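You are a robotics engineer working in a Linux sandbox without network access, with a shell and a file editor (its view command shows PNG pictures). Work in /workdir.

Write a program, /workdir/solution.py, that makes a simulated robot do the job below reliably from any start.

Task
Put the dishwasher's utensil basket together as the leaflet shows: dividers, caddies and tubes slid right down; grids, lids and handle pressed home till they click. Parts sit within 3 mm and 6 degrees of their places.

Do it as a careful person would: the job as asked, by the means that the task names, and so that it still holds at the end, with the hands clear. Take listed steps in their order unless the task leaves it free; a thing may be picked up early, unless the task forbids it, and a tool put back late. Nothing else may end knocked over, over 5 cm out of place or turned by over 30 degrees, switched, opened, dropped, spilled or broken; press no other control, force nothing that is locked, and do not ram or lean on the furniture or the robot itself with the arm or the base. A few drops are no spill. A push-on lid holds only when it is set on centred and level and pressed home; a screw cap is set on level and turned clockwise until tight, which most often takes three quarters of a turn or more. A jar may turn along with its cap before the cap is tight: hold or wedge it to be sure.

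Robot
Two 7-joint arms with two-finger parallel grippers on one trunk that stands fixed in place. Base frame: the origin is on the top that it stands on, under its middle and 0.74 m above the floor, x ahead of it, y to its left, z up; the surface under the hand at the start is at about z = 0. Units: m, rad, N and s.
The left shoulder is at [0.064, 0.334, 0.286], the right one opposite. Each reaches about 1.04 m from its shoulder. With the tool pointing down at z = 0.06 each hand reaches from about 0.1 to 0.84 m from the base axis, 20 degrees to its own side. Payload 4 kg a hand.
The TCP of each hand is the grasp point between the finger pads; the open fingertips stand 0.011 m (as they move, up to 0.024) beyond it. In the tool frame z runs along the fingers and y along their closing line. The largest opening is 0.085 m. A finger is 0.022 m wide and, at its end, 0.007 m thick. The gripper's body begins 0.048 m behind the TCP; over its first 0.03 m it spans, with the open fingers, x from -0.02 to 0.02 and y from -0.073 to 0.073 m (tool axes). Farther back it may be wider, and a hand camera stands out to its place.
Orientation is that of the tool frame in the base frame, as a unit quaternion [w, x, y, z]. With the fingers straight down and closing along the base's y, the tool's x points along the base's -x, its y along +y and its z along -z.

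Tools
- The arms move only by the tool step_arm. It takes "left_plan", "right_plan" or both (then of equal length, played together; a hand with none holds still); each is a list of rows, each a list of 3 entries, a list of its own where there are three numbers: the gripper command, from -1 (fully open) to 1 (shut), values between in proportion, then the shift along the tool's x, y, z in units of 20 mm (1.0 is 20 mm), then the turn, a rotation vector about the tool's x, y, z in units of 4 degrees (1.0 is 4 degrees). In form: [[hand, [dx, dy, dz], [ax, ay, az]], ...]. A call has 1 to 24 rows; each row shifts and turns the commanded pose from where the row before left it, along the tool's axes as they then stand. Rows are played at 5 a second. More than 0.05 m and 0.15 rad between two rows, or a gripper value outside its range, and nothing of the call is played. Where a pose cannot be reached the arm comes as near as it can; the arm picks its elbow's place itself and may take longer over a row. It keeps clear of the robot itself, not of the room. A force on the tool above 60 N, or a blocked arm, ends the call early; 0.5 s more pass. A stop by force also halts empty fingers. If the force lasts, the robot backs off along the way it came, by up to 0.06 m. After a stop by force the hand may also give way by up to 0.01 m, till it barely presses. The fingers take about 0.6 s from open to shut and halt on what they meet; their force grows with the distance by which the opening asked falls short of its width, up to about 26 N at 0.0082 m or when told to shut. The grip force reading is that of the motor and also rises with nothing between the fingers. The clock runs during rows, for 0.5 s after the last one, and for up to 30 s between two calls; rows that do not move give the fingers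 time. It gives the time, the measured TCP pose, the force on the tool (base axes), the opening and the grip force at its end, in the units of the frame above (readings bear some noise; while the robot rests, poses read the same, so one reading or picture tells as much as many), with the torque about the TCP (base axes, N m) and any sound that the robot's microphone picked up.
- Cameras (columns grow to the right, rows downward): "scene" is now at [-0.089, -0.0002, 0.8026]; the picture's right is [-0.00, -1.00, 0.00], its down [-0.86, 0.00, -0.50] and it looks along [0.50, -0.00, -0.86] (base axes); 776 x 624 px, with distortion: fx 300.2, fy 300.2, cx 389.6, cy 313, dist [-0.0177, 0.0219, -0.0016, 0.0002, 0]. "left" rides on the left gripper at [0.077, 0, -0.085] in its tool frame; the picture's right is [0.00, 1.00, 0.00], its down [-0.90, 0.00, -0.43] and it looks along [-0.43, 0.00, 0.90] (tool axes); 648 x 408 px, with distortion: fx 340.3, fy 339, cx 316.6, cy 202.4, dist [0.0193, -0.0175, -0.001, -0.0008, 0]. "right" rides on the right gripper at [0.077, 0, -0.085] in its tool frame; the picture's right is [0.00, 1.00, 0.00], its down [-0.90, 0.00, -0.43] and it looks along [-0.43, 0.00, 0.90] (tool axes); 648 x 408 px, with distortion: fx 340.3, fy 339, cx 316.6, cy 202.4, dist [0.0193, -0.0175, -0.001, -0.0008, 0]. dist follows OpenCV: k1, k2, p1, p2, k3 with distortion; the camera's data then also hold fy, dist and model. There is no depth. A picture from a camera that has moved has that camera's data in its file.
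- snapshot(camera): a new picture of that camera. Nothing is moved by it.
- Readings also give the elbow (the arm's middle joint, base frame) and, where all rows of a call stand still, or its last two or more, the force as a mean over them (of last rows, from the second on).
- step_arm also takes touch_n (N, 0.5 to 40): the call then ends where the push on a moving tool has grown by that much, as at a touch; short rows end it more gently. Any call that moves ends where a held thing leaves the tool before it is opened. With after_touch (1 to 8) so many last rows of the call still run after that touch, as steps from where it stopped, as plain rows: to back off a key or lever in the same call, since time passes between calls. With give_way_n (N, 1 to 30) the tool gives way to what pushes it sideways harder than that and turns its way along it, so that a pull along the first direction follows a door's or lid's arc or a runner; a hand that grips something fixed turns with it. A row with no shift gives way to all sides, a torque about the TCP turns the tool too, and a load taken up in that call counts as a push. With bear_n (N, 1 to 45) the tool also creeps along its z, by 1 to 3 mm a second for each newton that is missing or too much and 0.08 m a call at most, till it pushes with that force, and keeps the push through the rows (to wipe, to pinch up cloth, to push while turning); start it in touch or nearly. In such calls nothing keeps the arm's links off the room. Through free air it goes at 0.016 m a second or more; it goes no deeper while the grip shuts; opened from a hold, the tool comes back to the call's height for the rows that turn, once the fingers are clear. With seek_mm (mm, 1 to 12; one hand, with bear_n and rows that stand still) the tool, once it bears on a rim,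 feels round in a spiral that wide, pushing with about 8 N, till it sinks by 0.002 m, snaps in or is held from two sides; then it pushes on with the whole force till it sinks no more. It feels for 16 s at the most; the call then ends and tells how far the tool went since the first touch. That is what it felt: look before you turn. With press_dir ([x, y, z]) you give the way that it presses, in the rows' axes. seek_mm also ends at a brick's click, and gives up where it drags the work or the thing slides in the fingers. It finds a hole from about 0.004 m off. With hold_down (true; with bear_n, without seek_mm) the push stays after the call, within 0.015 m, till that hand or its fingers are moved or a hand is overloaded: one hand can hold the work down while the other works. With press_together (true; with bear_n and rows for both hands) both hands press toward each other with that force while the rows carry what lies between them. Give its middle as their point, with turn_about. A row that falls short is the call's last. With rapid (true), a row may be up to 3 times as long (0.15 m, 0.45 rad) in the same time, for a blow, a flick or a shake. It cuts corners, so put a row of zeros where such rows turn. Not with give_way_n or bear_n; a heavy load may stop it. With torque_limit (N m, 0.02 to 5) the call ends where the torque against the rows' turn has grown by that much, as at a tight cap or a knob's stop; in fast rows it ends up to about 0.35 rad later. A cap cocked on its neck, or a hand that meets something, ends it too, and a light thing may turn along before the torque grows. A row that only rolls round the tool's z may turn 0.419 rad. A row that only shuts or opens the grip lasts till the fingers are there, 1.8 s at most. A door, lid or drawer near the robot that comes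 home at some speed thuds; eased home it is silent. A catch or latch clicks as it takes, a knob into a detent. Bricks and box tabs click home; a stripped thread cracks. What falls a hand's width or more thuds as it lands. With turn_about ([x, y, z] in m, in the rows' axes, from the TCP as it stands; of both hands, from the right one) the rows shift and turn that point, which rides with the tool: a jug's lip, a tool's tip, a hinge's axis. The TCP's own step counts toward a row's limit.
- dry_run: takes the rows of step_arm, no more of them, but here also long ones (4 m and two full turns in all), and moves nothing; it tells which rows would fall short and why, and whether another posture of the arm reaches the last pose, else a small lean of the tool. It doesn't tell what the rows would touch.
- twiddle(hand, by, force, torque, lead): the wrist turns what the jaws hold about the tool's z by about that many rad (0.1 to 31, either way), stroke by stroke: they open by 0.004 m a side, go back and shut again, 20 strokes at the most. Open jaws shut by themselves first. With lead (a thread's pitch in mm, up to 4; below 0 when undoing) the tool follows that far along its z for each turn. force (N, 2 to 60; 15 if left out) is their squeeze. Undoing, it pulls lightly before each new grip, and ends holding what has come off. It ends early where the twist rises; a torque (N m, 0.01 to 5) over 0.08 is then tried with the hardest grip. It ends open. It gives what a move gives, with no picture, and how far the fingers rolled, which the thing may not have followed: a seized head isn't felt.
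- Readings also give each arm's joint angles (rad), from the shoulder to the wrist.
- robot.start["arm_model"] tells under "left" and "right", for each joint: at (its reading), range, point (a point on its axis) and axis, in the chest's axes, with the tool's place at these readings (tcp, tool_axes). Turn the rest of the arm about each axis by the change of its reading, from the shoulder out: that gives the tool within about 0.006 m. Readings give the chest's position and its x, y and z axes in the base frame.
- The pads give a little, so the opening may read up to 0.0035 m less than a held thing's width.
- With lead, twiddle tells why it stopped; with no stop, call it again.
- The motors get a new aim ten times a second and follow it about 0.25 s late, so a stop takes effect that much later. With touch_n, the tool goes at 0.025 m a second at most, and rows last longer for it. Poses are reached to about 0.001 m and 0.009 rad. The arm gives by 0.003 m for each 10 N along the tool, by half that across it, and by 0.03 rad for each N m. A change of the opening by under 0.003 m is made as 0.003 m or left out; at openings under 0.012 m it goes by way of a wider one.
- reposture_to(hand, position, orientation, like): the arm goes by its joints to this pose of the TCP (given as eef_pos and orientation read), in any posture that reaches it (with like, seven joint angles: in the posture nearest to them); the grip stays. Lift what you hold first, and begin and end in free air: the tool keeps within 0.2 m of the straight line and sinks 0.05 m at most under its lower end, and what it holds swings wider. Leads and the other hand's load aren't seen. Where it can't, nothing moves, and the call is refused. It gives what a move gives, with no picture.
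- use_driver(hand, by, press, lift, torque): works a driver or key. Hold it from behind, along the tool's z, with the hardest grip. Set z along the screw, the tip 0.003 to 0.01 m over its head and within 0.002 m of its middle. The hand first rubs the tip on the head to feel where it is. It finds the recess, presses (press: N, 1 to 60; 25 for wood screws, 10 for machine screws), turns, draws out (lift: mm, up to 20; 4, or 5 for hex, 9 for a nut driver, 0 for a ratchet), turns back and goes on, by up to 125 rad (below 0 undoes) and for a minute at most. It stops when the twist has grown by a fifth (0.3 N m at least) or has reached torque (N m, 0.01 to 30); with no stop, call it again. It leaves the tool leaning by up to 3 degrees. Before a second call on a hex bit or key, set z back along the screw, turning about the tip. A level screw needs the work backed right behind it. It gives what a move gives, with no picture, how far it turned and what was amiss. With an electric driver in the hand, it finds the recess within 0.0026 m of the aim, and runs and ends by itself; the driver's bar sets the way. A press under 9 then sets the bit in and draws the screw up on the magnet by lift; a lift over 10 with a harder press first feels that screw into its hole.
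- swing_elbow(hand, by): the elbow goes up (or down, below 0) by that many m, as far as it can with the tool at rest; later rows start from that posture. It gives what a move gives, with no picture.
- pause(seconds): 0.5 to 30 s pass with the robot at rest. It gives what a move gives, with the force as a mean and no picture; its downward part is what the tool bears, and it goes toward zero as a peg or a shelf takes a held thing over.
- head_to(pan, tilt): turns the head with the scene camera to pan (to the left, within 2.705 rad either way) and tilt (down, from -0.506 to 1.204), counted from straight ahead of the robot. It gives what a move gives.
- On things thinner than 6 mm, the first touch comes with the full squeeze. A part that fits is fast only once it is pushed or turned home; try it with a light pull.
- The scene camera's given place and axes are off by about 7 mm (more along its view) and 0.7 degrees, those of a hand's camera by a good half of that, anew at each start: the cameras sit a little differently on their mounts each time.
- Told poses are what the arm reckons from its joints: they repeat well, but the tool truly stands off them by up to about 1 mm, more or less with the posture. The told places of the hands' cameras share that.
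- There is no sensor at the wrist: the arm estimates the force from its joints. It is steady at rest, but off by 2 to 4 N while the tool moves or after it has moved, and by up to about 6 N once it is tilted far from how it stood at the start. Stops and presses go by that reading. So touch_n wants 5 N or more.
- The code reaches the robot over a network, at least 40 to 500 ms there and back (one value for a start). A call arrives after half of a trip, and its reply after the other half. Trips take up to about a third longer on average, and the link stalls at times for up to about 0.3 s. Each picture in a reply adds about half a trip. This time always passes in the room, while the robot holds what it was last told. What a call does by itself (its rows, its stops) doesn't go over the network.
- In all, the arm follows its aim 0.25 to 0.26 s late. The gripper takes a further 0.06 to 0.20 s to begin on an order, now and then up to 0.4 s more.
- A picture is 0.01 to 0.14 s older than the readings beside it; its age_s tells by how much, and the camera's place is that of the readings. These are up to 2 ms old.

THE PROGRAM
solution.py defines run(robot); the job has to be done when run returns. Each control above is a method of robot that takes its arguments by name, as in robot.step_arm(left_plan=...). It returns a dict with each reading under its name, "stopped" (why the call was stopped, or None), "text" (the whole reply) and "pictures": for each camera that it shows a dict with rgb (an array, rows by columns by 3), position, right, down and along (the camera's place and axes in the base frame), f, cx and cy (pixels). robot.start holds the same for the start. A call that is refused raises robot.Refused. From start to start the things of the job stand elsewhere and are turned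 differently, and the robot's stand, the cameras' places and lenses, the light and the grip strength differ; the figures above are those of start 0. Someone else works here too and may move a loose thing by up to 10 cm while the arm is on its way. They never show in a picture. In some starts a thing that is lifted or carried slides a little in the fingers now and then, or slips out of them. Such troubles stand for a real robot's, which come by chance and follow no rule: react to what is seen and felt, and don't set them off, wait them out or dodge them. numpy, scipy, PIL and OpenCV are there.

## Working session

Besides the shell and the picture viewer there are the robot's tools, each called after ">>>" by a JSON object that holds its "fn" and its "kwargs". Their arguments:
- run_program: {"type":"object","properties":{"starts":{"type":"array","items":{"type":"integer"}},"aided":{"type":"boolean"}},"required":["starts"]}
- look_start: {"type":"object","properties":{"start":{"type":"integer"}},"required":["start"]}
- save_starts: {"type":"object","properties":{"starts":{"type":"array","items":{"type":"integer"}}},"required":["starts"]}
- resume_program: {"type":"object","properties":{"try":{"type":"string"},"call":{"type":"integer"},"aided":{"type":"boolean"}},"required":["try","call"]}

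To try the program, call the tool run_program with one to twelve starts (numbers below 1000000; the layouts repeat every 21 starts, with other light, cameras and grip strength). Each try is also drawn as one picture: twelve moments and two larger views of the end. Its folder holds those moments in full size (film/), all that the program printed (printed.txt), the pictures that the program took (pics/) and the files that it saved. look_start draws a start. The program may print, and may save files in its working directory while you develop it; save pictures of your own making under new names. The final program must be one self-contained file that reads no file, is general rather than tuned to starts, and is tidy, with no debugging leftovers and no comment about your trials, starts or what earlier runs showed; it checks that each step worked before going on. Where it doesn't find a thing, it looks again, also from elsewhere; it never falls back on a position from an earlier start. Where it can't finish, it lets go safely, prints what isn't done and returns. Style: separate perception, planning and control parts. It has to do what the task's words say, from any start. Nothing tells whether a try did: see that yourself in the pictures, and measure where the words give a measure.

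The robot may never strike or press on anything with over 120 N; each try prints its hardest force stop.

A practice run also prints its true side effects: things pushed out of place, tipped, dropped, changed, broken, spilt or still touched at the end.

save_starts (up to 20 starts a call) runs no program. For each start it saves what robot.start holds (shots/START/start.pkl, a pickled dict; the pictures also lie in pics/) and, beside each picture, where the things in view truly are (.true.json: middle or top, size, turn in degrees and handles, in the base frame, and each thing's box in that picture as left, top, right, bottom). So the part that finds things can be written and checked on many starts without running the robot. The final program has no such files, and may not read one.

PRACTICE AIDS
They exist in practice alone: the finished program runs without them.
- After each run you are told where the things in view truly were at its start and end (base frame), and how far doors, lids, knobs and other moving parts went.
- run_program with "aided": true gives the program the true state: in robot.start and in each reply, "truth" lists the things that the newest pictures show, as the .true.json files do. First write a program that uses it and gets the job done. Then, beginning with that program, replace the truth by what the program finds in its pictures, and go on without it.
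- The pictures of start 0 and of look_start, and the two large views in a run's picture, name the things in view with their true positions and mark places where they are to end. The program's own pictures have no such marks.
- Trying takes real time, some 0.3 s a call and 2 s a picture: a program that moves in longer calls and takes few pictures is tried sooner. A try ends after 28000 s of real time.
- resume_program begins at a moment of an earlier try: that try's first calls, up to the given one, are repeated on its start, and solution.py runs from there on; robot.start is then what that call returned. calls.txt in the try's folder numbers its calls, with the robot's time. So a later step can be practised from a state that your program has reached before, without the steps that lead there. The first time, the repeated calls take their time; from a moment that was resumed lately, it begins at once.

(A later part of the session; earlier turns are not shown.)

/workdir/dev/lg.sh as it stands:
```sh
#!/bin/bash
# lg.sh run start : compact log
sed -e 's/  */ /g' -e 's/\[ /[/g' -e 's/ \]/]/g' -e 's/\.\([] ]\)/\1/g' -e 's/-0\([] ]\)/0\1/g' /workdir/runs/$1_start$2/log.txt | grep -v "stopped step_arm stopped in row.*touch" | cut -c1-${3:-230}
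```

>>> {"fn": "run_program", "kwargs": {"starts": [30,31,32,33,37,38], "aided": true}}

```text
start 30: the program ran to its end; ended at 1849 s after 783 calls; force stops 0; side effects: none; picture: runs/026_start30/film.png
truly, at the start (base frame, m): utensil basket middle [0.438, 0.193, 0.05], turned 87.0 degrees; basket divider middle [0.4, 0.525, 0.052], turned -90.0 degrees; side caddy middle [0.291, 0.517, 0.039], turned -23.0 degrees; chopstick tube middle [0.456, -0.14, 0.044], turned -180.0 degrees; basket divider middle [0.4, 0.45, 0.052], turned -90.0 degrees; side caddy middle [0.301, 0.417, 0.039], turned 130.0 degrees; chopstick tube middle [0.456, -0.22, 0.044], turned -180.0 degrees; caddy lid middle [0.36, -0.18, 0.017], turned -90.0 degrees; fork grid middle [0.245, -0.102, 0.017], turned -90.0 degrees; spoon grid middle [0.245, -0.18, 0.017], turned -90.0 degrees; caddy lid middle [0.36, -0.258, 0.017], turned -90.0 degrees; fork grid middle [0.245, -0.258, 0.017], turned -90.0 degrees; spoon grid middle [0.37, -0.102, 0.017], turned -90.0 degrees; basket handle middle [0.4, 0.374, 0.082], turned -90.0 degrees; utensil basket leaflet middle [0.625, 0.153, 0.133], turned -87.0 degrees; grid tray middle [0.34, -0.18, 0.006], turned -90.0 degrees
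truly, at the end (base frame, m): utensil basket middle [0.432, 0.157, 0.05], turned 89.0 degrees; basket divider middle [0.427, 0.105, 0.052], turned 89.0 degrees; side caddy middle [0.432, 0.288, 0.035], turned 89.0 degrees; chopstick tube middle [0.489, 0.103, 0.04], turned -2.0 degrees; basket divider middle [0.43, 0.209, 0.052], turned -91.0 degrees; side caddy middle [0.426, 0.027, 0.035], turned -91.0 degrees; chopstick tube middle [0.491, 0.207, 0.04], turned -3.0 degrees; caddy lid middle [0.426, 0.023, 0.076], turned -91.0 degrees; fork grid middle [0.427, 0.079, 0.105], turned 89.0 degrees; spoon grid middle [0.429, 0.183, 0.105], turned 89.0 degrees; caddy lid middle [0.432, 0.291, 0.075], turned 89.0 degrees; fork grid middle [0.43, 0.235, 0.105], turned 89.0 degrees; spoon grid middle [0.428, 0.131, 0.105], turned 89.0 degrees; basket handle middle [0.429, 0.157, 0.082], turned 89.0 degrees; checked napkin middle [0.13, -0.519, 0.017], its own corners [[0.077, -0.516, 0.025], [0.139, -0.607, 0.003], [0.106, -0.561, 0.032], [0.07, -0.408, 0.003]], 19% lying open; divider tray middle [0.34, 0.451, 0.012], turned -90.0 degrees
The basket is put together.

start 31: the program ran to its end; ended at 5760 s after 3041 calls; force stops 0; side effects: none; picture: runs/026_start31/film.png
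truly, at the start (base frame, m): utensil basket middle [0.457, 0.091, 0.05], turned 93.0 degrees; basket divider middle [0.392, 0.521, 0.052], turned -94.0 degrees; side caddy middle [0.259, 0.528, 0.039], turned 152.0 degrees; chopstick tube middle [0.456, -0.14, 0.044], turned -180.0 degrees; basket divider middle [0.387, 0.446, 0.052], turned -94.0 degrees; side caddy middle [0.27, 0.377, 0.039], turned -47.0 degrees; chopstick tube middle [0.456, -0.22, 0.044], turned -180.0 degrees; caddy lid middle [0.36, -0.18, 0.017], turned -90.0 degrees; fork grid middle [0.081, -0.12, 0.013], turned 11.0 degrees; spoon grid middle [0.245, -0.18, 0.017], turned -90.0 degrees; caddy lid middle [0.36, -0.258, 0.017], turned -90.0 degrees; fork grid middle [0.245, -0.258, 0.017], turned -90.0 degrees; spoon grid middle [0.37, -0.102, 0.017], turned -90.0 degrees; basket handle middle [0.382, 0.37, 0.082], turned -94.0 degrees; utensil basket leaflet middle [0.627, 0.167, 0.133], turned -90.0 degrees; grid tray middle [0.34, -0.18, 0.006], turned -90.0 degrees
truly, at the end (base frame, m): utensil basket middle [0.411, 0.215, 0.05], turned 84.0 degrees; basket divider middle [0.403, 0.14, 0.103], turned 84.0 degrees; side caddy middle [0.258, 0.528, 0.039], turned 152.0 degrees; chopstick tube middle [0.456, -0.14, 0.044], turned -180.0 degrees; basket divider middle [0.412, 0.267, 0.052], turned -96.0 degrees; side caddy middle [0.27, 0.378, 0.039], turned -46.0 degrees; chopstick tube middle [0.456, -0.22, 0.044], turned -180.0 degrees; caddy lid middle [0.36, -0.18, 0.017], turned -90.0 degrees; fork grid middle [0.239, 0.06, 0.013], turned 0.0 degrees; spoon grid middle [0.41, 0.241, 0.105], turned 84.0 degrees; caddy lid middle [0.36, -0.258, 0.017], turned -90.0 degrees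; fork grid middle [0.416, 0.293, 0.105], turned 84.0 degrees; spoon grid middle [0.406, 0.188, 0.109], turned 84.0 degrees; basket handle middle [0.382, 0.371, 0.082], turned -94.0 degrees; checked napkin middle [0.13, -0.519, 0.017], its own corners [[0.077, -0.516, 0.025], [0.139, -0.607, 0.003], [0.106, -0.561, 0.032], [0.07, -0.408, 0.003]], 19% lying open; divider tray middle [0.327, 0.451, 0.012], turned -94.0 degrees
Not done: caddy, caddy, tube, tube, handle

start 32: the program ran to its end; ended at 1963 s after 843 calls; force stops 0; side effects: none; picture: runs/026_start32/film.png
truly, at the start (base frame, m): utensil basket middle [0.42, 0.09, 0.05], turned -103.0 degrees; basket divider middle [0.404, 0.475, 0.052], turned -91.0 degrees; side caddy middle [0.241, 0.457, 0.039], turned -87.0 degrees; chopstick tube middle [0.456, -0.19, 0.044], turned -180.0 degrees; basket divider middle [0.402, 0.4, 0.052], turned -91.0 degrees; side caddy middle [0.252, 0.348, 0.039], turned -1.0 degrees; chopstick tube middle [0.456, -0.27, 0.044], turned -180.0 degrees; caddy lid middle [0.36, -0.23, 0.017], turned -90.0 degrees; fork grid middle [0.27, -0.138, 0.017], turned 160.0 degrees; spoon grid middle [0.245, -0.23, 0.017], turned -90.0 degrees; caddy lid middle [0.36, -0.308, 0.017], turned -90.0 degrees; fork grid middle [0.245, -0.308, 0.017], turned -90.0 degrees; spoon grid middle [0.37, -0.152, 0.017], turned -90.0 degrees; basket handle middle [0.4, 0.323, 0.082], turned -91.0 degrees; utensil basket leaflet middle [0.631, 0.064, 0.133], turned -87.0 degrees; grid tray middle [0.34, -0.23, 0.006], turned -90.0 degrees
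truly, at the end (base frame, m): utensil basket middle [0.456, 0.107, 0.05], turned -92.0 degrees; basket divider middle [0.458, 0.055, 0.052], turned -92.0 degrees; side caddy middle [0.465, 0.238, 0.035], turned 88.0 degrees; chopstick tube middle [0.396, 0.058, 0.04], turned 177.0 degrees; basket divider middle [0.461, 0.159, 0.052], turned -92.0 degrees; side caddy middle [0.454, -0.024, 0.035], turned -92.0 degrees; chopstick tube middle [0.4, 0.161, 0.04], turned 178.0 degrees; caddy lid middle [0.454, -0.027, 0.075], turned 88.0 degrees; fork grid middle [0.457, 0.029, 0.105], turned -92.0 degrees; spoon grid middle [0.461, 0.133, 0.105], turned -92.0 degrees; caddy lid middle [0.465, 0.242, 0.075], turned -92.0 degrees; fork grid middle [0.463, 0.185, 0.105], turned -92.0 degrees; spoon grid middle [0.459, 0.081, 0.105], turned -92.0 degrees; basket handle middle [0.46, 0.107, 0.082], turned 88.0 degrees; checked napkin middle [0.13, -0.569, 0.017], its own corners [[0.077, -0.566, 0.025], [0.139, -0.657, 0.003], [0.106, -0.611, 0.032], [0.07, -0.458, 0.003]], 19% lying open; divider tray middle [0.342, 0.401, 0.012], turned -91.0 degrees
The basket is put together.

start 33: the program ran to its end; ended at 1988 s after 893 calls; force stops 0; side effects: none; picture: runs/026_start33/film.png
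truly, at the start (base frame, m): utensil basket middle [0.425, 0.169, 0.05], turned 108.0 degrees; basket divider middle [0.409, 0.514, 0.052], turned -89.0 degrees; side caddy middle [0.26, 0.492, 0.039], turned 1.0 degrees; chopstick tube middle [0.456, -0.14, 0.044], turned -180.0 degrees; basket divider middle [0.41, 0.439, 0.052], turned -89.0 degrees; side caddy middle [0.287, 0.389, 0.039], turned -77.0 degrees; chopstick tube middle [0.456, -0.22, 0.044], turned -180.0 degrees; caddy lid middle [0.36, -0.18, 0.017], turned -90.0 degrees; fork grid middle [0.245, -0.102, 0.017], turned -90.0 degrees; spoon grid middle [0.245, -0.18, 0.017], turned -90.0 degrees; caddy lid middle [0.36, -0.258, 0.017], turned -90.0 degrees; fork grid middle [0.245, -0.258, 0.017], turned -90.0 degrees; spoon grid middle [0.37, -0.102, 0.017], turned -90.0 degrees; basket handle middle [0.411, 0.363, 0.082], turned -89.0 degrees; grid tray middle [0.34, -0.18, 0.006], turned -90.0 degrees; utensil basket leaflet middle [0.631, 0.149, 0.133], turned -90.0 degrees
truly, at the end (base frame, m): utensil basket middle [0.419, 0.148, 0.05], turned 105.0 degrees; basket divider middle [0.429, 0.097, 0.052], turned 105.0 degrees; side caddy middle [0.381, 0.273, 0.035], turned 105.0 degrees; chopstick tube middle [0.487, 0.197, 0.016], turned 28.0 degrees; basket divider middle [0.402, 0.197, 0.052], turned 105.0 degrees; side caddy middle [0.45, 0.021, 0.035], turned -74.0 degrees; chopstick tube middle [0.461, 0.214, 0.04], turned 16.0 degrees; caddy lid middle [0.38, 0.277, 0.075], turned 105.0 degrees; fork grid middle [0.436, 0.072, 0.105], turned -75.0 degrees; spoon grid middle [0.409, 0.172, 0.105], turned 105.0 degrees; caddy lid middle [0.451, 0.018, 0.075], turned 106.0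 degrees; fork grid middle [0.395, 0.222, 0.105], turned 105.0 degrees; spoon grid middle [0.422, 0.122, 0.105], turned 105.0 degrees; basket handle middle [0.415, 0.147, 0.082], turned 105.0 degrees; checked napkin middle [0.13, -0.519, 0.017], its own corners [[0.077, -0.516, 0.025], [0.139, -0.607, 0.003], [0.106, -0.561, 0.032], [0.07, -0.408, 0.003]], 19% lying open; divider tray middle [0.35, 0.437, 0.012], turned -89.0 degrees
The basket is put together.

start 37: the program ran to its end; ended at 1843 s after 847 calls; force stops 0; side effects: none; picture: runs/026_start37/film.png
truly, at the start (base frame, m): utensil basket middle [0.427, 0.082, 0.05], turned -96.0 degrees; basket divider middle [0.416, 0.5, 0.052], turned -87.0 degrees; chopstick tube middle [0.456, -0.14, 0.044], turned -180.0 degrees; basket divider middle [0.42, 0.425, 0.052], turned -87.0 degrees; side caddy middle [0.315, 0.355, 0.039], turned -46.0 degrees; chopstick tube middle [0.456, -0.22, 0.044], turned -180.0 degrees; caddy lid middle [0.36, -0.18, 0.017], turned -90.0 degrees; fork grid middle [0.245, -0.102, 0.017], turned -90.0 degrees; spoon grid middle [0.172, -0.178, 0.016], turned -74.0 degrees; caddy lid middle [0.36, -0.258, 0.017], turned -90.0 degrees; fork grid middle [0.245, -0.258, 0.017], turned -90.0 degrees; spoon grid middle [0.37, -0.102, 0.017], turned -90.0 degrees; basket handle middle [0.424, 0.349, 0.082], turned -87.0 degrees; utensil basket leaflet middle [0.635, 0.057, 0.133], turned -91.0 degrees; grid tray middle [0.34, -0.18, 0.006], turned -90.0 degrees
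truly, at the end (base frame, m): utensil basket middle [0.419, 0.115, 0.05], turned -95.0 degrees; basket divider middle [0.418, 0.063, 0.052], turned 85.0 degrees; side caddy middle [0.412, -0.016, 0.035], turned -92.0 degrees; chopstick tube middle [0.357, 0.068, 0.04], turned 175.0 degrees; basket divider middle [0.428, 0.167, 0.052], turned -95.0 degrees; side caddy middle [0.436, 0.245, 0.035], turned 83.0 degrees; chopstick tube middle [0.367, 0.172, 0.04], turned 175.0 degrees; caddy lid middle [0.437, 0.248, 0.075], turned -97.0 degrees; fork grid middle [0.415, 0.037, 0.105], turned -96.0 degrees; spoon grid middle [0.425, 0.14, 0.105], turned -95.0 degrees; caddy lid middle [0.412, -0.02, 0.075], turned -92.0 degrees; fork grid middle [0.43, 0.192, 0.105], turned -95.0 degrees; spoon grid middle [0.42, 0.089, 0.105], turned -95.0 degrees; basket handle middle [0.423, 0.115, 0.082], turned 85.0 degrees; checked napkin middle [0.13, -0.519, 0.017], its own corners [[0.077, -0.516, 0.025], [0.139, -0.607, 0.003], [0.106, -0.561, 0.032], [0.07, -0.408, 0.003]], 19% lying open; divider tray middle [0.36, 0.422, 0.012], turned -87.0 degrees
The basket is put together.

start 38: the program ran to its end; ended at 1492 s after 731 calls; force stops 0; side effects: none; picture: runs/026_start38/film.png
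truly, at the start (base frame, m): utensil basket middle [0.433, 0.177, 0.05], turned -75.0 degrees; basket divider middle [0.404, 0.518, 0.052], turned -91.0 degrees; side caddy middle [0.29, 0.512, 0.039], turned 118.0 degrees; chopstick tube middle [0.457, -0.158, 0.044], turned 179.0 degrees; basket divider middle [0.404, 0.443, 0.052], turned -91.0 degrees; side caddy middle [0.222, 0.371, 0.039], turned 83.0 degrees; chopstick tube middle [0.456, -0.238, 0.044], turned 179.0 degrees; caddy lid middle [0.361, -0.197, 0.017], turned -91.0 degrees; fork grid middle [0.247, -0.117, 0.017], turned -91.0 degrees; spoon grid middle [0.246, -0.194, 0.017], turned -91.0 degrees; caddy lid middle [0.36, -0.275, 0.017], turned -91.0 degrees; fork grid middle [0.245, -0.272, 0.017], turned -91.0 degrees; spoon grid middle [0.372, -0.119, 0.017], turned -91.0 degrees; basket handle middle [0.403, 0.367, 0.082], turned -91.0 degrees; utensil basket leaflet middle [0.631, 0.136, 0.133], turned -89.0 degrees; grid tray middle [0.341, -0.196, 0.006], turned -91.0 degrees
truly, at the end (base frame, m): utensil basket middle [0.438, 0.154, 0.05], turned -80.0 degrees; basket divider middle [0.432, 0.206, 0.052], turned -80.0 degrees; side caddy middle [0.466, 0.027, 0.035], turned -80.0 degrees; chopstick tube middle [0.391, 0.093, 0.04], turned -170.0 degrees; basket divider middle [0.451, 0.104, 0.052], turned 100.0 degrees; side caddy middle [0.418, 0.284, 0.035], turned 100.0 degrees; chopstick tube middle [0.372, 0.196, 0.04], turned -170.0 degrees; caddy lid middle [0.418, 0.287, 0.075], turned 100.0 degrees; fork grid middle [0.456, 0.078, 0.105], turned 100.0 degrees; spoon grid middle [0.437, 0.181, 0.105], turned 100.0 degrees; caddy lid middle [0.466, 0.023, 0.075],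 turned 101.0 degrees; fork grid middle [0.427, 0.232, 0.105], turned -80.0 degrees; spoon grid middle [0.446, 0.13, 0.105], turned -80.0 degrees; basket handle middle [0.441, 0.155, 0.082], turned -80.0 degrees; checked napkin middle [0.13, -0.519, 0.017], its own corners [[0.077, -0.516, 0.025], [0.139, -0.607, 0.003], [0.106, -0.561, 0.032], [0.07, -0.408, 0.003]], 19% lying open; divider tray middle [0.344, 0.443, 0.012], turned -91.0 degrees
The basket is put together.
```

```bash
cd /workdir/dev && cat ev.sh; ./ev.sh 026 33 170 | awk '/== tube/{f=1} f' | head -70
```

```text
#!/bin/bash
# ev.sh RRR start : events only
./lg.sh $1 $2 ${3:-130} | grep -v " miss \| entry \|  down \| down [-0-9]\| work \|recheck\| world \| mount \|basket \[(np\|route [a-z]* [0-9]\|watcher\|follow basket 0.[6-9]\|see [a-z ]* 0.[6-9]\| short \|-> seat"
1136.1 c559 p118 == tube left from [0.456 -0.141 0.043] seat lean 12 cost 2.5
1161.9 c570 p119 gripped 0.0227 [-0.5 0.2 0.1 0.2 -0.1 0.3]
1164.7 c574 p119 INJECT tube [0.455 -0.141 0.176]
1168.7 c575 p119 TROUBLE the tube slipped out of the fingers
1198.7 c589 p123 seated? tube 0.0 truth[58.4, 321.4, 23.7, 117.9] tilt 90
1198.7 c589 p123 seated? tube 0.0 truth[88.0, 223.0, 25.4, 118.0] tilt 90
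1198.7 c589 p123 tumbled tube 0.91 0.9 0.8 [0.4 -0.108 0.016] 91 truth[-0.6, 0.3, -0.3, -0.7] tilt 90
1198.7 c589 p123 == tube left from [0.455 -0.221 0.043] seat lean 12 cost 2.9
1233.1 c599 p124 gripped 0.0227 [0.1 -0.1 0 0 0.2 -0.2]
1281.9 c626 p132 seat 0.69 [-1.3 -0.4 -0.5 -0.4 1.1 -0.3] truth[-1.5, -1.1, -0.4, -0.6] tilt 0
1281.9 c626 p132 == tube right from [0.4 -0.108 0.016] PINCH31 lean 5 cost 2.2
1307.7 c636 p133 gripped 0.0313 [-0.1 0 0.9 -0.1 0.1 0]
1308.8 c637 p133 -> HANDOVER [0.359 -0.029 0.242] -162 -0.4
1332.2 c651 p136 gripped 0.0227 [0.5 -0.2 -0.7 -0.2 0 -0.1]
1358.4 c663 p138 INJECT tube [0.492 0.115 0.176]
1363.4 c664 p138 TROUBLE the tube slipped out of the fingers
1405.3 c678 p142 seated? tube 0.0 truth[3.3, -82.2, 24.9, -12.2] tilt 90
1405.3 c678 p142 tumbled tube 0.31 0.53 0.76 [0.487 0.195 0.015] 91 truth[0.0, -1.5, -0.8, 75.4] tilt 90
1405.3 c678 p142 TROUBLE no hand gets at the tube
1443.3 c690 p146 TROUBLE no hand gets at the tube
1479.3 c702 p150 TROUBLE no hand gets at the tube
1510.6 c714 p154 TROUBLE no hand gets at the tube
1548.6 c726 p158 TROUBLE no hand gets at the tube
1587.2 c738 p162 TROUBLE no hand gets at the tube
1620.4 c750 p166 TROUBLE no hand gets at the tube
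1656.4 c762 p170 TROUBLE no hand gets at the tube
1693.0 c774 p174 TROUBLE no hand gets at the tube
1725.6 c786 p178 TROUBLE no hand gets at the tube
1763.0 c798 p182 TROUBLE no hand gets at the tube
1794.0 c810 p186 TROUBLE no hand gets at the tube
1830.7 c822 p190 TROUBLE no hand gets at the tube
1867.5 c834 p194 TROUBLE no hand gets at the tube
1867.5 c834 p194 GIVEN UP a tube could not be put in
1900.6 c846 p198 == handle left from [0.411 0.361 0.081] seat lean 1 cost 0.0
1917.0 c853 p199 gripped 0.0097 [-0.3 -0.2 -0.4 0.1 0.1 0.2]
1969.3 c885 p207 pressed True
1974.8 c891 p209 seat 0.71 [0.3 -0.2 -0.5 -0.1 -0.1 -0.2] truth[-0.1, -0.5, -0.4, -0.2] tilt 0
1987.7 c893 p209 cpu 200
```

```bash
cd /workdir/dev && python3 sh.py 026 33 "[139,140,141,142]"; ./ev.sh 026 31 170 | grep -v "seated?" | head -90
```

```text
 159.6 c56 p17 slide basket left [-15 20 0 0 0 0]
 198.5 c61 p18 == divider left from [0.388 0.446 0.052] seat lean 0 cost 0.0
 226.9 c71 p19 gripped 0.0029 [-0.3 0.1 -1 -0.1 0.1 0.1]
 289.9 c95 p25 seat 0.79 [-0.3 0.1 0 0 -0.2 -0.1] truth[1.6, 0.4, -0.1, -0.5] tilt 0
 289.9 c95 p25 == divider left from [0.393 0.521 0.052] seat lean 0 cost 0.0
 317.2 c105 p26 gripped 0.0029 [0.2 0.1 -0.7 -0.1 -0.1 0]
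 327.1 c108 p26 stopped reposture_to stopped (left hand): the held thing left the tool; the commanded pose is now the measured one [0.1 -0.3 0]
 327.1 c108 p26 TROUBLE the divider slipped out of the fingers
 368.5 c121 p30 follow basket 0.59 [-0.1 0.1 -0.1 0 0 0] truth[1.5, 0.0, -0.1, -0.4] tilt 0
 368.5 c121 p30 tumbled divider 0.32 0.06 0.77 [0.443 0.105 0.102] 90 truth[1.3, 0.3, 0.4, -71.6] tilt 90
 469.3 c146 p38 tip out ('right', array([0.3 , 0.06, 0]), array([-65., -42., 98]))
 516.6 c153 p39 missed 0.0272 [-0.4 -6.4 5.5 -0.1 -0.2 0.3]
 518.8 c154 p39 TROUBLE the fingers didn't close on the basket
 560.6 c168 p43 tumbled divider 0.17 0.12 0.36 [0.462 0.057 0.086] 142 truth[15.1, -4.2, -15.5, -60.3] tilt 90
 660.3 c194 p51 == divider right from [0.176 -0.607 0.05] seat lean 1 cost 0.0
 692.5 c199 p52 see divider 0.0 [0 0 0 0 0 0] truth[-271.0, -667.6, -51.7, -80.1] tilt 90
 711.5 c203 p53 see divider 0.01 [-0.4 0.4 -0.1 0 0.1 0.3] truth[-271.3, -667.1, -51.7, -79.9] tilt 90
 711.5 c203 p53 TROUBLE the divider isn't where it was
 743.0 c216 p57 tumbled divider 0.1 -0.16 0.32 [0.023 -0.445 0.038] 47 truth[-424.4, -505.9, -64.2, 35.0] tilt 90
 743.0 c216 p57 tip out ('left', array([0.27, 0.06, 0]), array([-13., -42., 98]))
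 793.9 c222 p58 see basket 0.42 [-0.1 0.5 0 0 0 0.1] truth[1.0, 0.9, 0.0, 0.2] tilt 0
 813.6 c230 p59 gripped 0.0072 [-0.1 0 -0.6 -0.1 0.3 0.1]
 897.0 c274 p71 tumbled divider 1.33 0.99 0.88 [0.323 0.085 0.002] 90 truth[1.8, -0.4, 0.3, -6.3] tilt 90
 897.0 c274 p71 -> LAY False False False
 897.0 c274 p71 basket back [0 0 0 0 0 0]
 973.2 c298 p76 tumbled divider 0.2 0.03 0.32 [0.445 0.089 0.103] 47 truth[2.8, 3.1, 1.1, 88.9] tilt 90
 973.2 c298 p76 == divider left from [0.323 0.085 0.002] PINCH83 lean 0 cost 3.0
1027.5 c307 p77 gripped 0.0829 [3 -3.2 -0.4 0.2 -0.3 0.1]
1029.1 c308 p77 -> HANDOVER [0.363 0.034 0.236] -96 -1.4
1064.3 c322 p80 gripped 0.0029 [0.4 0.1 0.4 0.1 0 -0.1]
1073.0 c325 p80 refused it found no way there; nothing moved
1258.9 c451 p126 TROUBLE the divider doesn't go in
1296.9 c466 p130 tumbled divider 0.17 -0.03 0.32 [0.45 0.056 0.064] 38 truth[3.5, -25.9, -37.3, 72.6] tilt 90
1532.5 c603 p180 TROUBLE the divider doesn't go in
1643.4 c646 p192 seat 0.69 [0.3 0.5 0.1 0.2 0.2 0.1] truth[1.6, -0.0, 0.1, -0.2] tilt 0
1643.4 c646 p192 GIVEN UP a divider is nowhere to be seen
1643.4 c646 p192 == spoon grid right from [0.371 -0.102 0.017] seat lean 1 cost 0.0
1667.1 c655 p193 gripped 0.0061 [0.9 -0.6 -0.1 -0.1 0.1 0.3]
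1779.3 c721 p211 pressed False
1783.0 c723 p211 TROUBLE the spoon grid didn't click
1857.0 c747 p215 pressed on True
1896.3 c761 p219 seat 0.66 [0.1 -0.2 0.6 -0.4 0 -0.3] truth[1.8, -0.2, 0.5, -0.2] tilt 0
1896.3 c761 p219 == spoon grid right from [0.246 -0.181 0.017] seat lean 12 cost 1.0
1922.6 c770 p220 gripped 0.0061 [-0.4 0.2 -0.7 0.1 -0.1 0]
1979.6 c799 p226 pressed True
1986.8 c805 p228 seat 0.82 [-0.2 -0.1 0.1 0.2 -0.1 0.2] truth[1.2, -0.4, 0.1, 0.3] tilt 0
1986.8 c805 p228 == fork grid left from [0.247 -0.257 0.017] seat lean 1 cost 1.5
2018.4 c816 p229 gripped 0.0061 [-0.8 0.5 -0.2 0.2 0.2 -0.3]
2074.2 c844 p235 pressed True
2081.4 c850 p237 seat 0.71 [-0.1 0 0.1 -0.2 0 -0.1] truth[1.3, 0.3, 0.1, 0.0] tilt 0
2081.4 c850 p237 == fork grid right from [0.082 -0.12 0.012] seat lean 22 cost 2.2
2113.0 c859 p238 gripped 0.0061 [-0.6 -0.3 -0.7 -0.1 -0.1 0.2]
2137.7 c869 p240 heard pop
2342.3 c1022 p298 TROUBLE the fork grid doesn't go in
2383.4 c1036 p302 follow basket 0.55 [0 3.7 0.1 0 0 0.2] truth[1.3, 0.3, 9.0, 0.4] tilt 0
2623.3 c1191 p358 TROUBLE the fork grid doesn't go in
2666.2 c1206 p362 follow basket 0.57 [0.2 3.3 0.2 0 0 0.3] truth[1.7, 0.5, 9.1, 0.2] tilt 0
2935.4 c1387 p430 TROUBLE the fork grid doesn't go in
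2982.0 c1402 p434 follow basket 0.55 [0.3 4 0.1 0 0 0.2] truth[1.3, -0.0, 9.0, 0.5] tilt 0
3242.6 c1579 p500 TROUBLE the fork grid doesn't go in
3285.4 c1594 p504 follow basket 0.56 [0.2 2.4 0.1 0 0 0] truth[1.4, -0.2, 9.0, 0.2] tilt 0
3566.2 c1783 p574 TROUBLE the fork grid doesn't go in
3611.9 c1798 p578 follow basket 0.57 [-0.1 4.3 0.1 0 0 0.2] truth[1.0, 0.7, 9.0, -0.2] tilt 0
3903.3 c1997 p652 TROUBLE the fork grid doesn't go in
3949.9 c2013 p656 follow basket 0.55 [0.4 1.4 0.2 0 0 0] truth[1.7, 0.0, 9.1, 0.4] tilt 0
4172.7 c2156 p708 TROUBLE the fork grid doesn't go in
4215.9 c2171 p712 follow basket 0.56 [-0.2 1.2 0.2 0 0 0.1] truth[1.1, 0.9, 9.1, -0.4] tilt 0
4434.2 c2311 p762 TROUBLE the fork grid doesn't go in
4478.2 c2326 p766 follow basket 0.56 [0.2 -0.2 0.1 0 0 0] truth[1.2, -0.1, 9.0, 0.5] tilt 0
4718.7 c2484 p824 TROUBLE the fork grid doesn't go in
4761.5 c2499 p828 follow basket 0.58 [0 1.6 0.2 0 0 0.2] truth[1.9, -0.0, 9.1, -0.1] tilt 0
5044.1 c2688 p898 TROUBLE the fork grid doesn't go in
5086.2 c2703 p902 follow basket 0.56 [-0.5 3.6 0.2 0 0 0.2] truth[1.8, 0.4, 9.1, 0.2] tilt 0
5086.2 c2703 p902 -> STOPOVER [0.24 0.06 0] 0 0.0
5126.3 c2713 p903 slide basket left [-5 -60 0 0 0 0]
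5145.7 c2721 p904 see basket 0.34 [0 0 0 0 0 0] truth[1.8, 0.4, 8.9, 0.2] tilt 0
5163.0 c2728 p905 missed 0.0232 [0 0 46.8 0.2 0.1 0.2]
5164.3 c2729 p905 TROUBLE the fingers didn't close on the basket
5201.0 c2742 p909 follow basket 0.58 [0.1 0 0.2 0 0 0.1] truth[2.0, 0.4, 9.1, 0.2] tilt 0
5201.0 c2742 p909 slide basket left [-5 -60 0 0 0 0]
5220.0 c2747 p910 see basket 0.34 [-0.3 0.1 0.1 0 0 0.1] truth[1.7, 0.5, 9.0, 0.3] tilt 0
5237.7 c2754 p911 missed 0.0227 [0.2 0 46.4 0.1 -0.2 0.2]
5239.1 c2755 p911 TROUBLE the fingers didn't close on the basket
5273.7 c2768 p915 follow basket 0.58 [-0.1 0.1 0.2 0 0 0] truth[1.9, 0.5, 9.1, 0.2] tilt 0
5273.7 c2768 p915 slide basket left [-5 -60 0 0 0 0]
5292.9 c2773 p916 see basket 0.36 [0 -0.1 0.1 0 0 0.1] truth[1.9, 0.5, 9.0, 0.2] tilt 0
5310.6 c2780 p917 missed 0.0232 [-0.4 -0.7 46.5 0.1 -0.2 -0.2]
5311.9 c2781 p917 TROUBLE the fingers didn't close on the basket
5349.0 c2794 p921 follow basket 0.56 [0.1 0.1 0.2 0 0 0] truth[2.0, 0.5, 9.1, 0.2] tilt 0
5349.0 c2794 p921 slide basket left [-5 -60 0 0 0 0]
```

View /tmp/o.png

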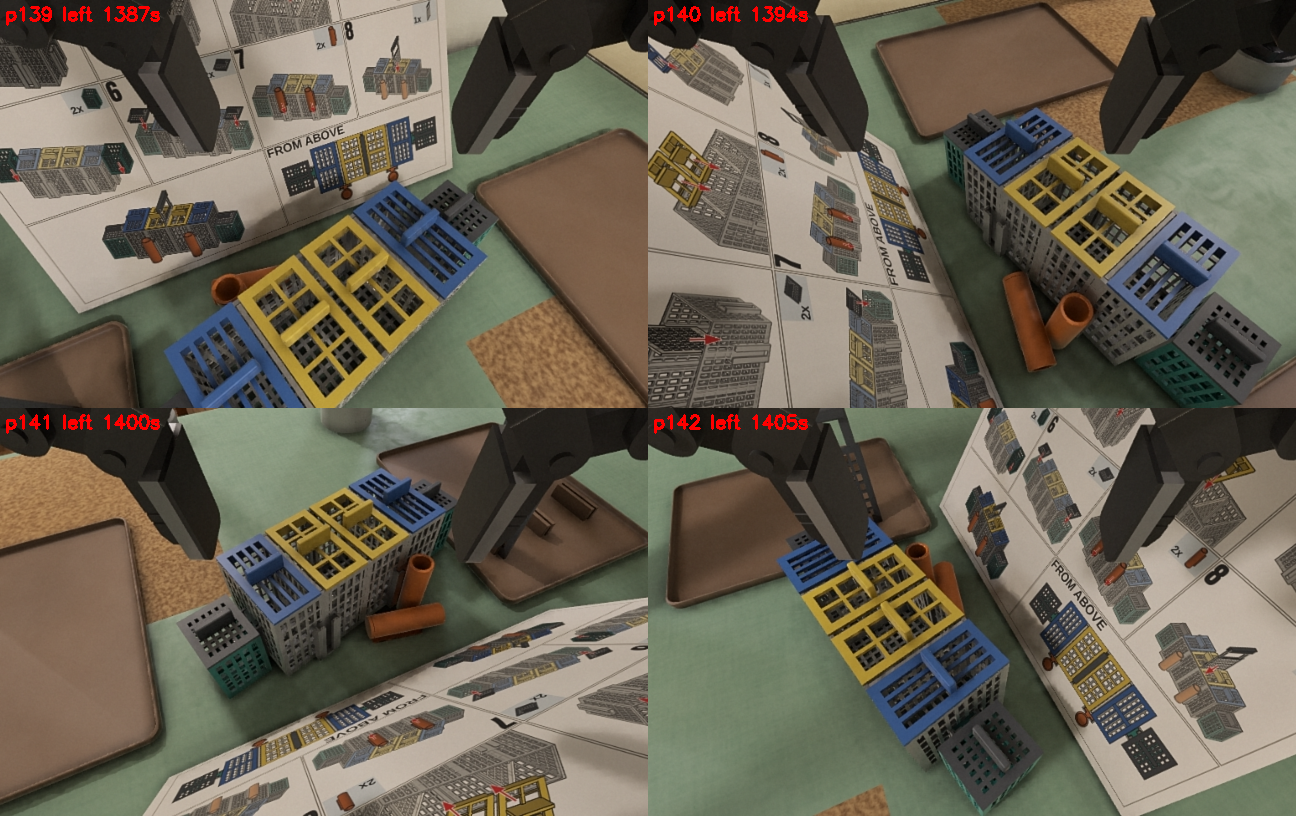

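```bash
cd /workdir/dev && python3 sh.py 026 31 "[27,28,29,30,73,74]"
```

```text
(no output)
```

View /tmp/o.png

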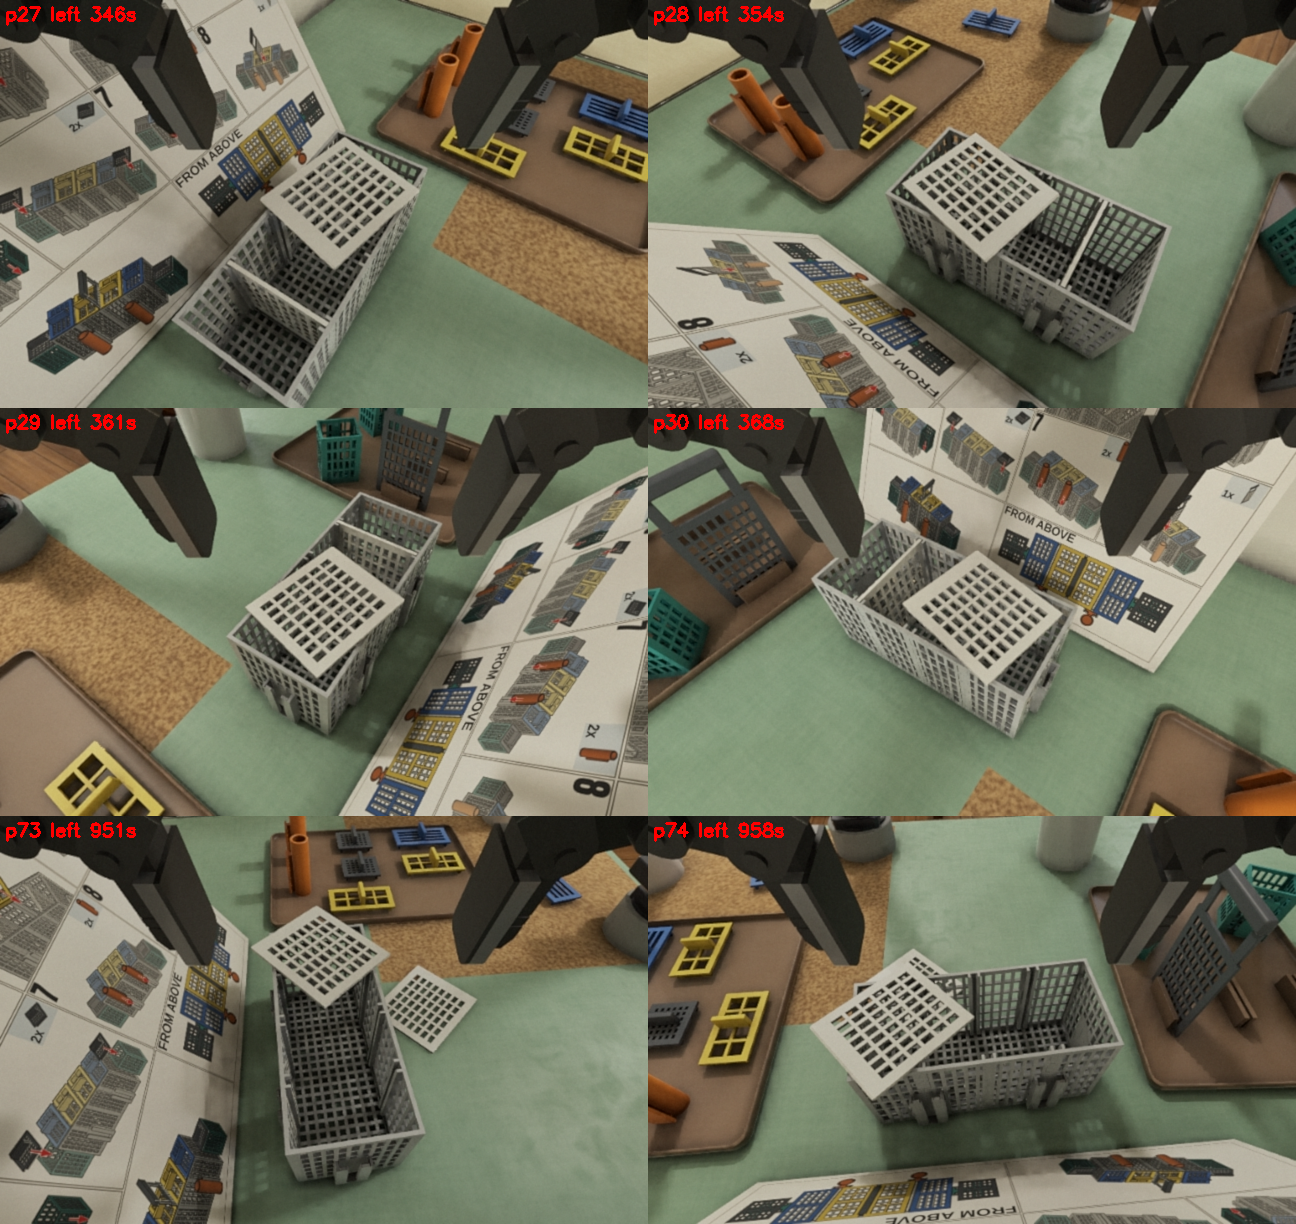

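```bash
cd /workdir/dev && cat z0.py z1.py z1.sh z2.py; ls ../runs | tr '\n' ' '
```

```text
"""builds the list of look-around cases with a missing part"""
import os
from v2 import *
import re,glob
NAMES = {'divider': 'basket divider', 'handle': 'basket handle', 'caddy lid': 'caddy lid', 'tube': 'chopstick tube', 'fork grid': 'fork grid', 'spoon grid': 'spoon grid', 'caddy': 'side caddy'}
def truth_of(sh,ks,W,shape,spot):
    T={tuple(np.round(t['centre'],2)):t for k in ks for t in sh[k]['truth'] or [] if t['name']==NAMES[shape.name]}.values()
    seated=[Body(p,W[0].pose@q) for p,q in W[0].shape.pieces]
    return [t for t in T if all(np.linalg.norm(b.middle-t['centre'])>6*MM for b in W+seated if b.shape is shape) and np.abs(t['centre'][:2]-spot).max()<0.2]
def load_case(c):
    run,st,ks,name,spot=c[:5]; sh=loadrun(run,st); shape=BYNAME[name]
    w=full_world(sh[ks[-1]]) if run!=16 else None; W=w.things if w else world_of(sh[ks[0]])
    if w:
        nxt=sh[min(ks[-1]+1,len(sh)-1)]; 
        if gap_between(nxt['world'][0][1],w.basket.pose)[0]<0.12: w.put(w.basket,nxt['world'][0][1])
        allT=[t for k in ks for t in sh[k]['truth'] if t['name']==NAMES[name]]
        W=[b for b in W if b.shape is not shape or b in w.assembly or np.abs(b.middle[:2]-spot).max()>0.25 or any(np.linalg.norm(b.middle-t['centre'])<4*MM for t in allT) and is_upright(b)]
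    return shape,[view_of(sh[k]) for k in ks],W,np.array(spot),truth_of(sh,ks,W,shape,np.array(spot))
if __name__=='__main__':
  cases=[]
  for d in sorted(glob.glob('/workdir/runs/0*')):
    run,st=map(int,re.findall(r'(\d+)_start(\d+)',d)[0])
    if run<16 or run in (18,19) or not os.path.exists(d+'/shots.pkl'): continue
    sh=loadrun(run,st); seen=set(); last=None
    for l in open(d+'/log.txt'):
        m=re.search(r'DROP (.*?) (\d+) (\d) (\[.*?\])',l)
        if m: cases.append((run,st,list(range(int(m[2]),int(m[2])+int(m[3]))),m[1],eval(m[4]))); continue
        m=re.search(r' p(\d+) +tumbled ([a-z ]+?) \d',l)
        if m and run!=16 and (m[1],m[2]) not in seen:
            seen.add((m[1],m[2])); k=int(m[1]); ks=list(range(k-3,k+1))
            vs=[view_of(sh[j]) for j in ks]
            A=sum(np.eye(3)-np.outer(a,a) for v in vs for a in [v.pose[:3,2]]); b=sum((np.eye(3)-np.outer(a,a))@v.pose[:3,3] for v in vs for a in [v.pose[:3,2]])
            if len({sh[j]['cam'] for j in ks})>1 or np.ptp([v.tool[2,3] for v in vs])<0.002 and abs(vs[0].tool[2,3]-0.32)<0.003: continue
            c=(run,st,ks,m[2],np.linalg.solve(A,b)[:2].tolist())
            T=load_case(c)[4]; key=[np.round(t['centre'],2).tolist() for t in T]
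            if T and (key!=last or run==22): cases.append(c)
            last=key
  pickle.dump(cases,open('cases.pkl','wb')); print(len(cases),[sum(c[3]==n for c in cases) for n in NAMES])
"""z1.py part-name-or-all half : offline find_tumbled on cases.pkl"""
from z0 import *
import d_finding
def err(body,truth):
    if not truth: return 999
    return min(np.linalg.norm(body.middle-t['centre']) for t in truth)/MM
cases=pickle.load(open('cases.pkl','rb')); sel=sys.argv[1]; half=int(sys.argv[2])
todo=[i for i,c in enumerate(cases) if sel in ('all',c[3]) or str(i) in sel.split(',')]
for i in todo[half::2] if half<2 else todo:
    c=cases[i]; shape,views,W,spot,truth=load_case(c); LOG.clear(); t0=time.process_time()
    found=find_tumbled(views,shape,W,area_around(spot,0.2),max(1,len(truth)))
    inb=['B' if box_distance(apply(inverse(W[0].pose),np.array([t['centre']])),BASKET.bounds[None])[0]<0 else '' for t in truth]
    es=[err(b,truth) for b in found]; verdict='WRONG' if any(e>4 for e in es) else 'ok' if len(es)==len(truth) else 'MISS'
    print(verdict,i,c[0],c[1],c[2][0],shape.name,' '.join(f"{i}z{t['centre'][2]/MM:.0f}t{t['tilt']}" for t,i in zip(truth,inb)),'|',
          ' ; '.join(f"sup{s:.2f} rough{err(Body(shape,p[0]),truth):.0f} "+' '.join(f"{m:.2f}:{err(b,truth):.0f}" for b,m in sorted(r,key=lambda x:-x[1])[:2]) for s,p,r in LOG[:2]),f'{time.process_time()-t0:.0f}s',flush=True)
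#!/bin/bash
export OMP_NUM_THREADS=1 OPENBLAS_NUM_THREADS=1
python3 z1.py "$1" 0 > /tmp/z0.txt 2>&1 & python3 z1.py "$1" 1 > /tmp/z1.txt 2>&1; wait
cat /tmp/z0.txt /tmp/z1.txt | sort -k2 -n > /tmp/z.txt; grep -v "^ok" /tmp/z.txt; grep -c "^ok" /tmp/z.txt; awk '{s+=$NF} END {print s/NR " s each"}' /tmp/z.txt
from z0 import *
import d_finding
cases=pickle.load(open('cases.pkl','rb')); ims=[]
for i in map(int,sys.argv[1:]):
    shape,views,W,spot,truth=load_case(cases[i]); LOG.clear()
    sw=Swarm(views,shape,W,area_around(spot,0.2)); poses,score=sw.settle(); b=Body(shape,poses[0]); c=np.array(truth[0]['centre'])
    row=[]
    for v,m in zip(views,sw.maps):
        u=v.project(c[None])[0].astype(int); im=v.rgb.copy(); e=np.dstack([np.clip(-m,0,1)*120,np.clip(m,0,1)*255,0*m]).astype(np.uint8)
        for p in v.project(apply(b.pose,shape.outline)): cv2.circle(e,tuple(p.astype(int)),1,(255,255,255),-1)
        for a in (im,e):
            a=np.pad(a,((200,200),(200,200),(0,0))); x,y=np.clip(u,-100,[740,500])+200; row.append(cv2.resize(a[y-85:y+85,x-85:x+85][::-1,::-1],None,fx=1.2,fy=1.2))
    ims+=row
save(ims,cols=8)
002_start2 003_start0 004_start0 005_start0 006_start0 007_start0 008_start0 009_start0 010_start1 010_start10 010_start12 010_start13 010_start15 010_start17 010_start2 010_start4 010_start7 010_start9 011_start1 012_start0 012_start1 012_start2 012_start3 012_start4 012_start5 013_start0 013_start1 013_start2 013_start3 013_start5 014_start3 014_start4 014_start5 014_start6 014_start7 014_start8 015_start3 015_start4 015_start6 015_start8 016_start1 016_start2 016_start5 016_start9 017_start1 017_start2 017_start5 017_start9 018_start0 018_start10 018_start7 018_start9 019_start11 019_start12 020_start13 020_start14 020_start15 020_start16 021_start16 021_start17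 021_start18 021_start19 022_start16 022_start17 022_start18 022_start19 023_start21 023_start22 023_start23 023_start34 023_start35 023_start36 024_start24 024_start25 024_start26 024_start27 024_start28 024_start29 025_start27 026_start30 026_start31 026_start32 026_start33 026_start37 026_start38 
```

```bash
cd /workdir/dev && sed -i 's/if run<16 or run in (18,19) or/if run<16 or run in (18,19,25) or/' z0.py && python3 z0.py && ./z1.sh all | cut -c1-170
```

```text
111 [56, 5, 12, 13, 8, 9, 8]
Still running in the background as job /tmp/bash_jobs.1000/d0331f1abe14 (pid 21238).
```

```bash
cat /tmp/bash_jobs.1000/d0331f1abe14/stdout; grep "^ok" /tmp/z.txt | grep divider | cut -c1-100
```

```text
111 [56, 5, 12, 13, 8, 9, 8]
MISS 2 16 1 29 tube Bz16t90 Bz20t90 | sup0.69 rough35 0.67:1 0.57:10 ; sup0.76 rough8 0.69:6 0.69:7 39s
WRONG 14 16 2 34 divider Bz35t51 | sup0.88 rough12 0.75:6 0.62:6 3s
MISS 15 16 2 39 divider Bz49t95 Bz35t51 | sup0.84 rough17 0.62:1 0.62:1 ; sup0.17 rough71 0.58:68 0.57:68 63s
MISS 17 16 2 49 caddy z31t90 Bz87t26 | sup0.90 rough5 0.77:1 0.73:7 ; sup0.78 rough10 0.44:3 0.43:13 61s
MISS 18 16 2 54 caddy lid z113t0 | sup0.53 rough205 0.42:233 0.42:207 25s
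MISS 19 16 2 59 caddy lid z30t45 z113t0 | sup0.82 rough3 0.71:1 0.52:5 5s
MISS 47 17 5 155 tube z40t0 | sup0.28 rough7 0.62:3 0.62:3 25s
MISS 50 20 14 37 divider Bz52t0 | sup0.34 rough7 0.52:6 0.51:6 22s
MISS 53 21 16 25 divider Bz52t0 | sup0.12 rough59 0.40:60 0.40:59 22s
WRONG 54 21 16 50 divider Bz52t6 | sup0.35 rough41 0.40:67 0.36:10 ; sup0.44 rough84 0.65:83 0.56:83 34s
MISS 56 21 17 88 divider Bz48t53 | sup0.42 rough37 0.41:23 0.41:36 23s
MISS 57 21 17 140 divider Bz48t53 | sup0.36 rough36 0.40:46 0.39:47 ; sup-0.07 rough55 0.38:50 0.38:46 39s
MISS 58 21 17 204 divider Bz48t53 | sup0.46 rough45 0.42:20 0.41:29 22s
WRONG 60 21 18 23 divider Bz50t19 | sup0.55 rough14 0.61:13 0.58:9 19s
MISS 66 21 19 122 divider Bz35t51 | sup0.57 rough21 0.67:14 0.46:13 4s
MISS 76 22 19 44 divider z27t123 | sup0.40 rough9 0.40:18 0.38:13 15s
WRONG 77 22 19 74 divider z1t90 | sup0.84 rough59 0.54:46 0.51:31 14s
MISS 87 24 28 19 divider z29t90 | sup0.35 rough30 0.45:38 0.45:46 ; sup0.37 rough142 0.31:317 0.31:154 49s
MISS 96 26 31 27 divider z102t90 | sup0.05 rough18 0.77:1 0.60:1 18s
MISS 97 26 31 40 divider z102t90 | sup0.11 rough34 0.39:31 0.37:10 21s
MISS 99 26 31 73 divider z102t90 z2t90 | sup0.91 rough4 0.90:2 0.75:2 ; sup0.08 rough21 0.39:25 0.37:16 25s
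MISS 100 26 31 127 divider z101t90 | sup-0.03 rough19 0.38:21 0.36:28 17s
MISS 103 26 32 158 handle Bz83t0 | sup0.36 rough99 0.43:100 0.42:103 ; sup0.45 rough94 0.47:89 0.47:98 22s
88
10.6667 s each
ok 3 16 1 34 divider z2t90 | sup0.85 rough1 0.89:1 0.69:1 3s
ok 4 16 1 39 divider z41t90 | sup0.89 rough4 0.81:1 0.63:2 3s
ok 26 16 5 33 divider z38t90 | sup0.81 rough6 0.68:1 0.57:1 4s
ok 27 16 5 39 divider z102t90 | sup0.37 rough4 0.79:1 0.59:1 4s
ok 36 16 9 33 divider z23t74 | sup0.86 rough3 0.88:2 0.74:2 3s
ok 37 16 9 38 divider Bz23t90 z23t74 | sup0.81 rough5 0.89:2 0.75:2 ; sup0.64 rough20 0.75:1 0.56:1 
ok 48 20 13 35 divider z121t52 | sup0.77 rough5 0.75:2 0.65:3 4s
ok 49 20 14 19 divider z52t2 | sup0.61 rough17 0.79:2 0.70:4 3s
ok 51 20 15 38 divider z2t90 | sup1.00 rough2 0.91:1 0.70:1 3s
ok 52 20 15 52 divider z2t90 | sup1.00 rough2 0.93:2 0.72:1 3s
ok 55 21 17 23 divider Bz49t22 | sup0.57 rough5 0.73:3 0.63:3 3s
ok 59 21 17 264 divider z8t95 | sup0.86 rough4 0.70:3 0.56:3 3s
ok 61 21 18 76 divider Bz35t51 | sup0.85 rough6 0.75:2 0.63:3 3s
ok 62 21 18 92 divider Bz35t51 | sup0.92 rough6 0.78:1 0.64:1 3s
ok 63 21 19 23 divider z102t90 | sup0.69 rough2 0.74:1 0.60:1 3s
ok 64 21 19 94 divider z101t90 | sup0.89 rough6 0.76:2 0.62:2 3s
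ok 65 21 19 107 divider z2t90 | sup0.74 rough4 0.90:1 0.75:1 3s
ok 67 22 16 29 divider Bz49t41 | sup0.98 rough18 0.82:2 0.48:7 14s
ok 68 22 16 45 divider Bz50t70 | sup0.93 rough19 0.82:2 0.70:2 8s
ok 69 22 16 59 divider z2t90 | sup1.00 rough4 0.85:1 0.68:2 3s
ok 70 22 17 29 divider Bz51t15 | sup0.26 rough14 0.60:1 0.47:1 19s
ok 71 22 17 49 divider z102t49 | sup0.49 rough1 0.73:2 0.68:2 3s
ok 72 22 18 23 divider Bz35t51 | sup0.33 rough14 0.78:3 0.63:3 14s
ok 73 22 18 37 divider z2t90 | sup0.98 rough2 0.86:2 0.70:2 3s
ok 74 22 18 57 divider Bz51t14 | sup0.35 rough7 0.78:2 0.59:2 3s
ok 75 22 19 23 divider z102t90 | sup0.66 rough2 0.75:1 0.60:1 3s
ok 78 22 19 136 divider z2t90 | sup0.98 rough3 0.87:1 0.72:1 3s
ok 80 24 24 21 divider z8t88 | sup0.95 rough4 0.87:1 0.67:1 3s
ok 81 24 24 42 divider z9t88 | sup0.97 rough2 0.89:1 0.70:1 3s
ok 82 24 25 19 divider z14t90 | sup0.65 rough14 0.85:2 0.68:1 7s
ok 83 24 25 40 divider z2t90 | sup0.98 rough5 0.86:2 0.68:2 3s
ok 84 24 25 64 divider z2t90 | sup0.97 rough2 0.89:1 0.70:1 3s
ok 85 24 26 21 divider z52t0 | sup0.66 rough8 0.81:2 0.67:2 3s
ok 86 24 27 20 divider z27t90 | sup0.29 rough17 0.77:1 0.64:1 3s
ok 88 24 28 40 divider z2t90 | sup0.99 rough5 0.89:2 0.71:2 3s
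ok 89 24 28 70 divider z2t90 | sup0.99 rough3 0.93:2 0.72:2 3s
ok 90 24 29 19 divider z52t2 | sup0.75 rough9 0.79:1 0.68:1 3s
ok 91 24 29 35 divider z41t90 | sup0.92 rough15 0.70:1 0.61:2 3s
ok 98 26 31 68 divider z2t90 | sup0.99 rough3 0.88:2 0.69:2 3s
```

```bash
cd /workdir/dev && python3 z2.py 96 100 87 76
```

```text
(no output)
```

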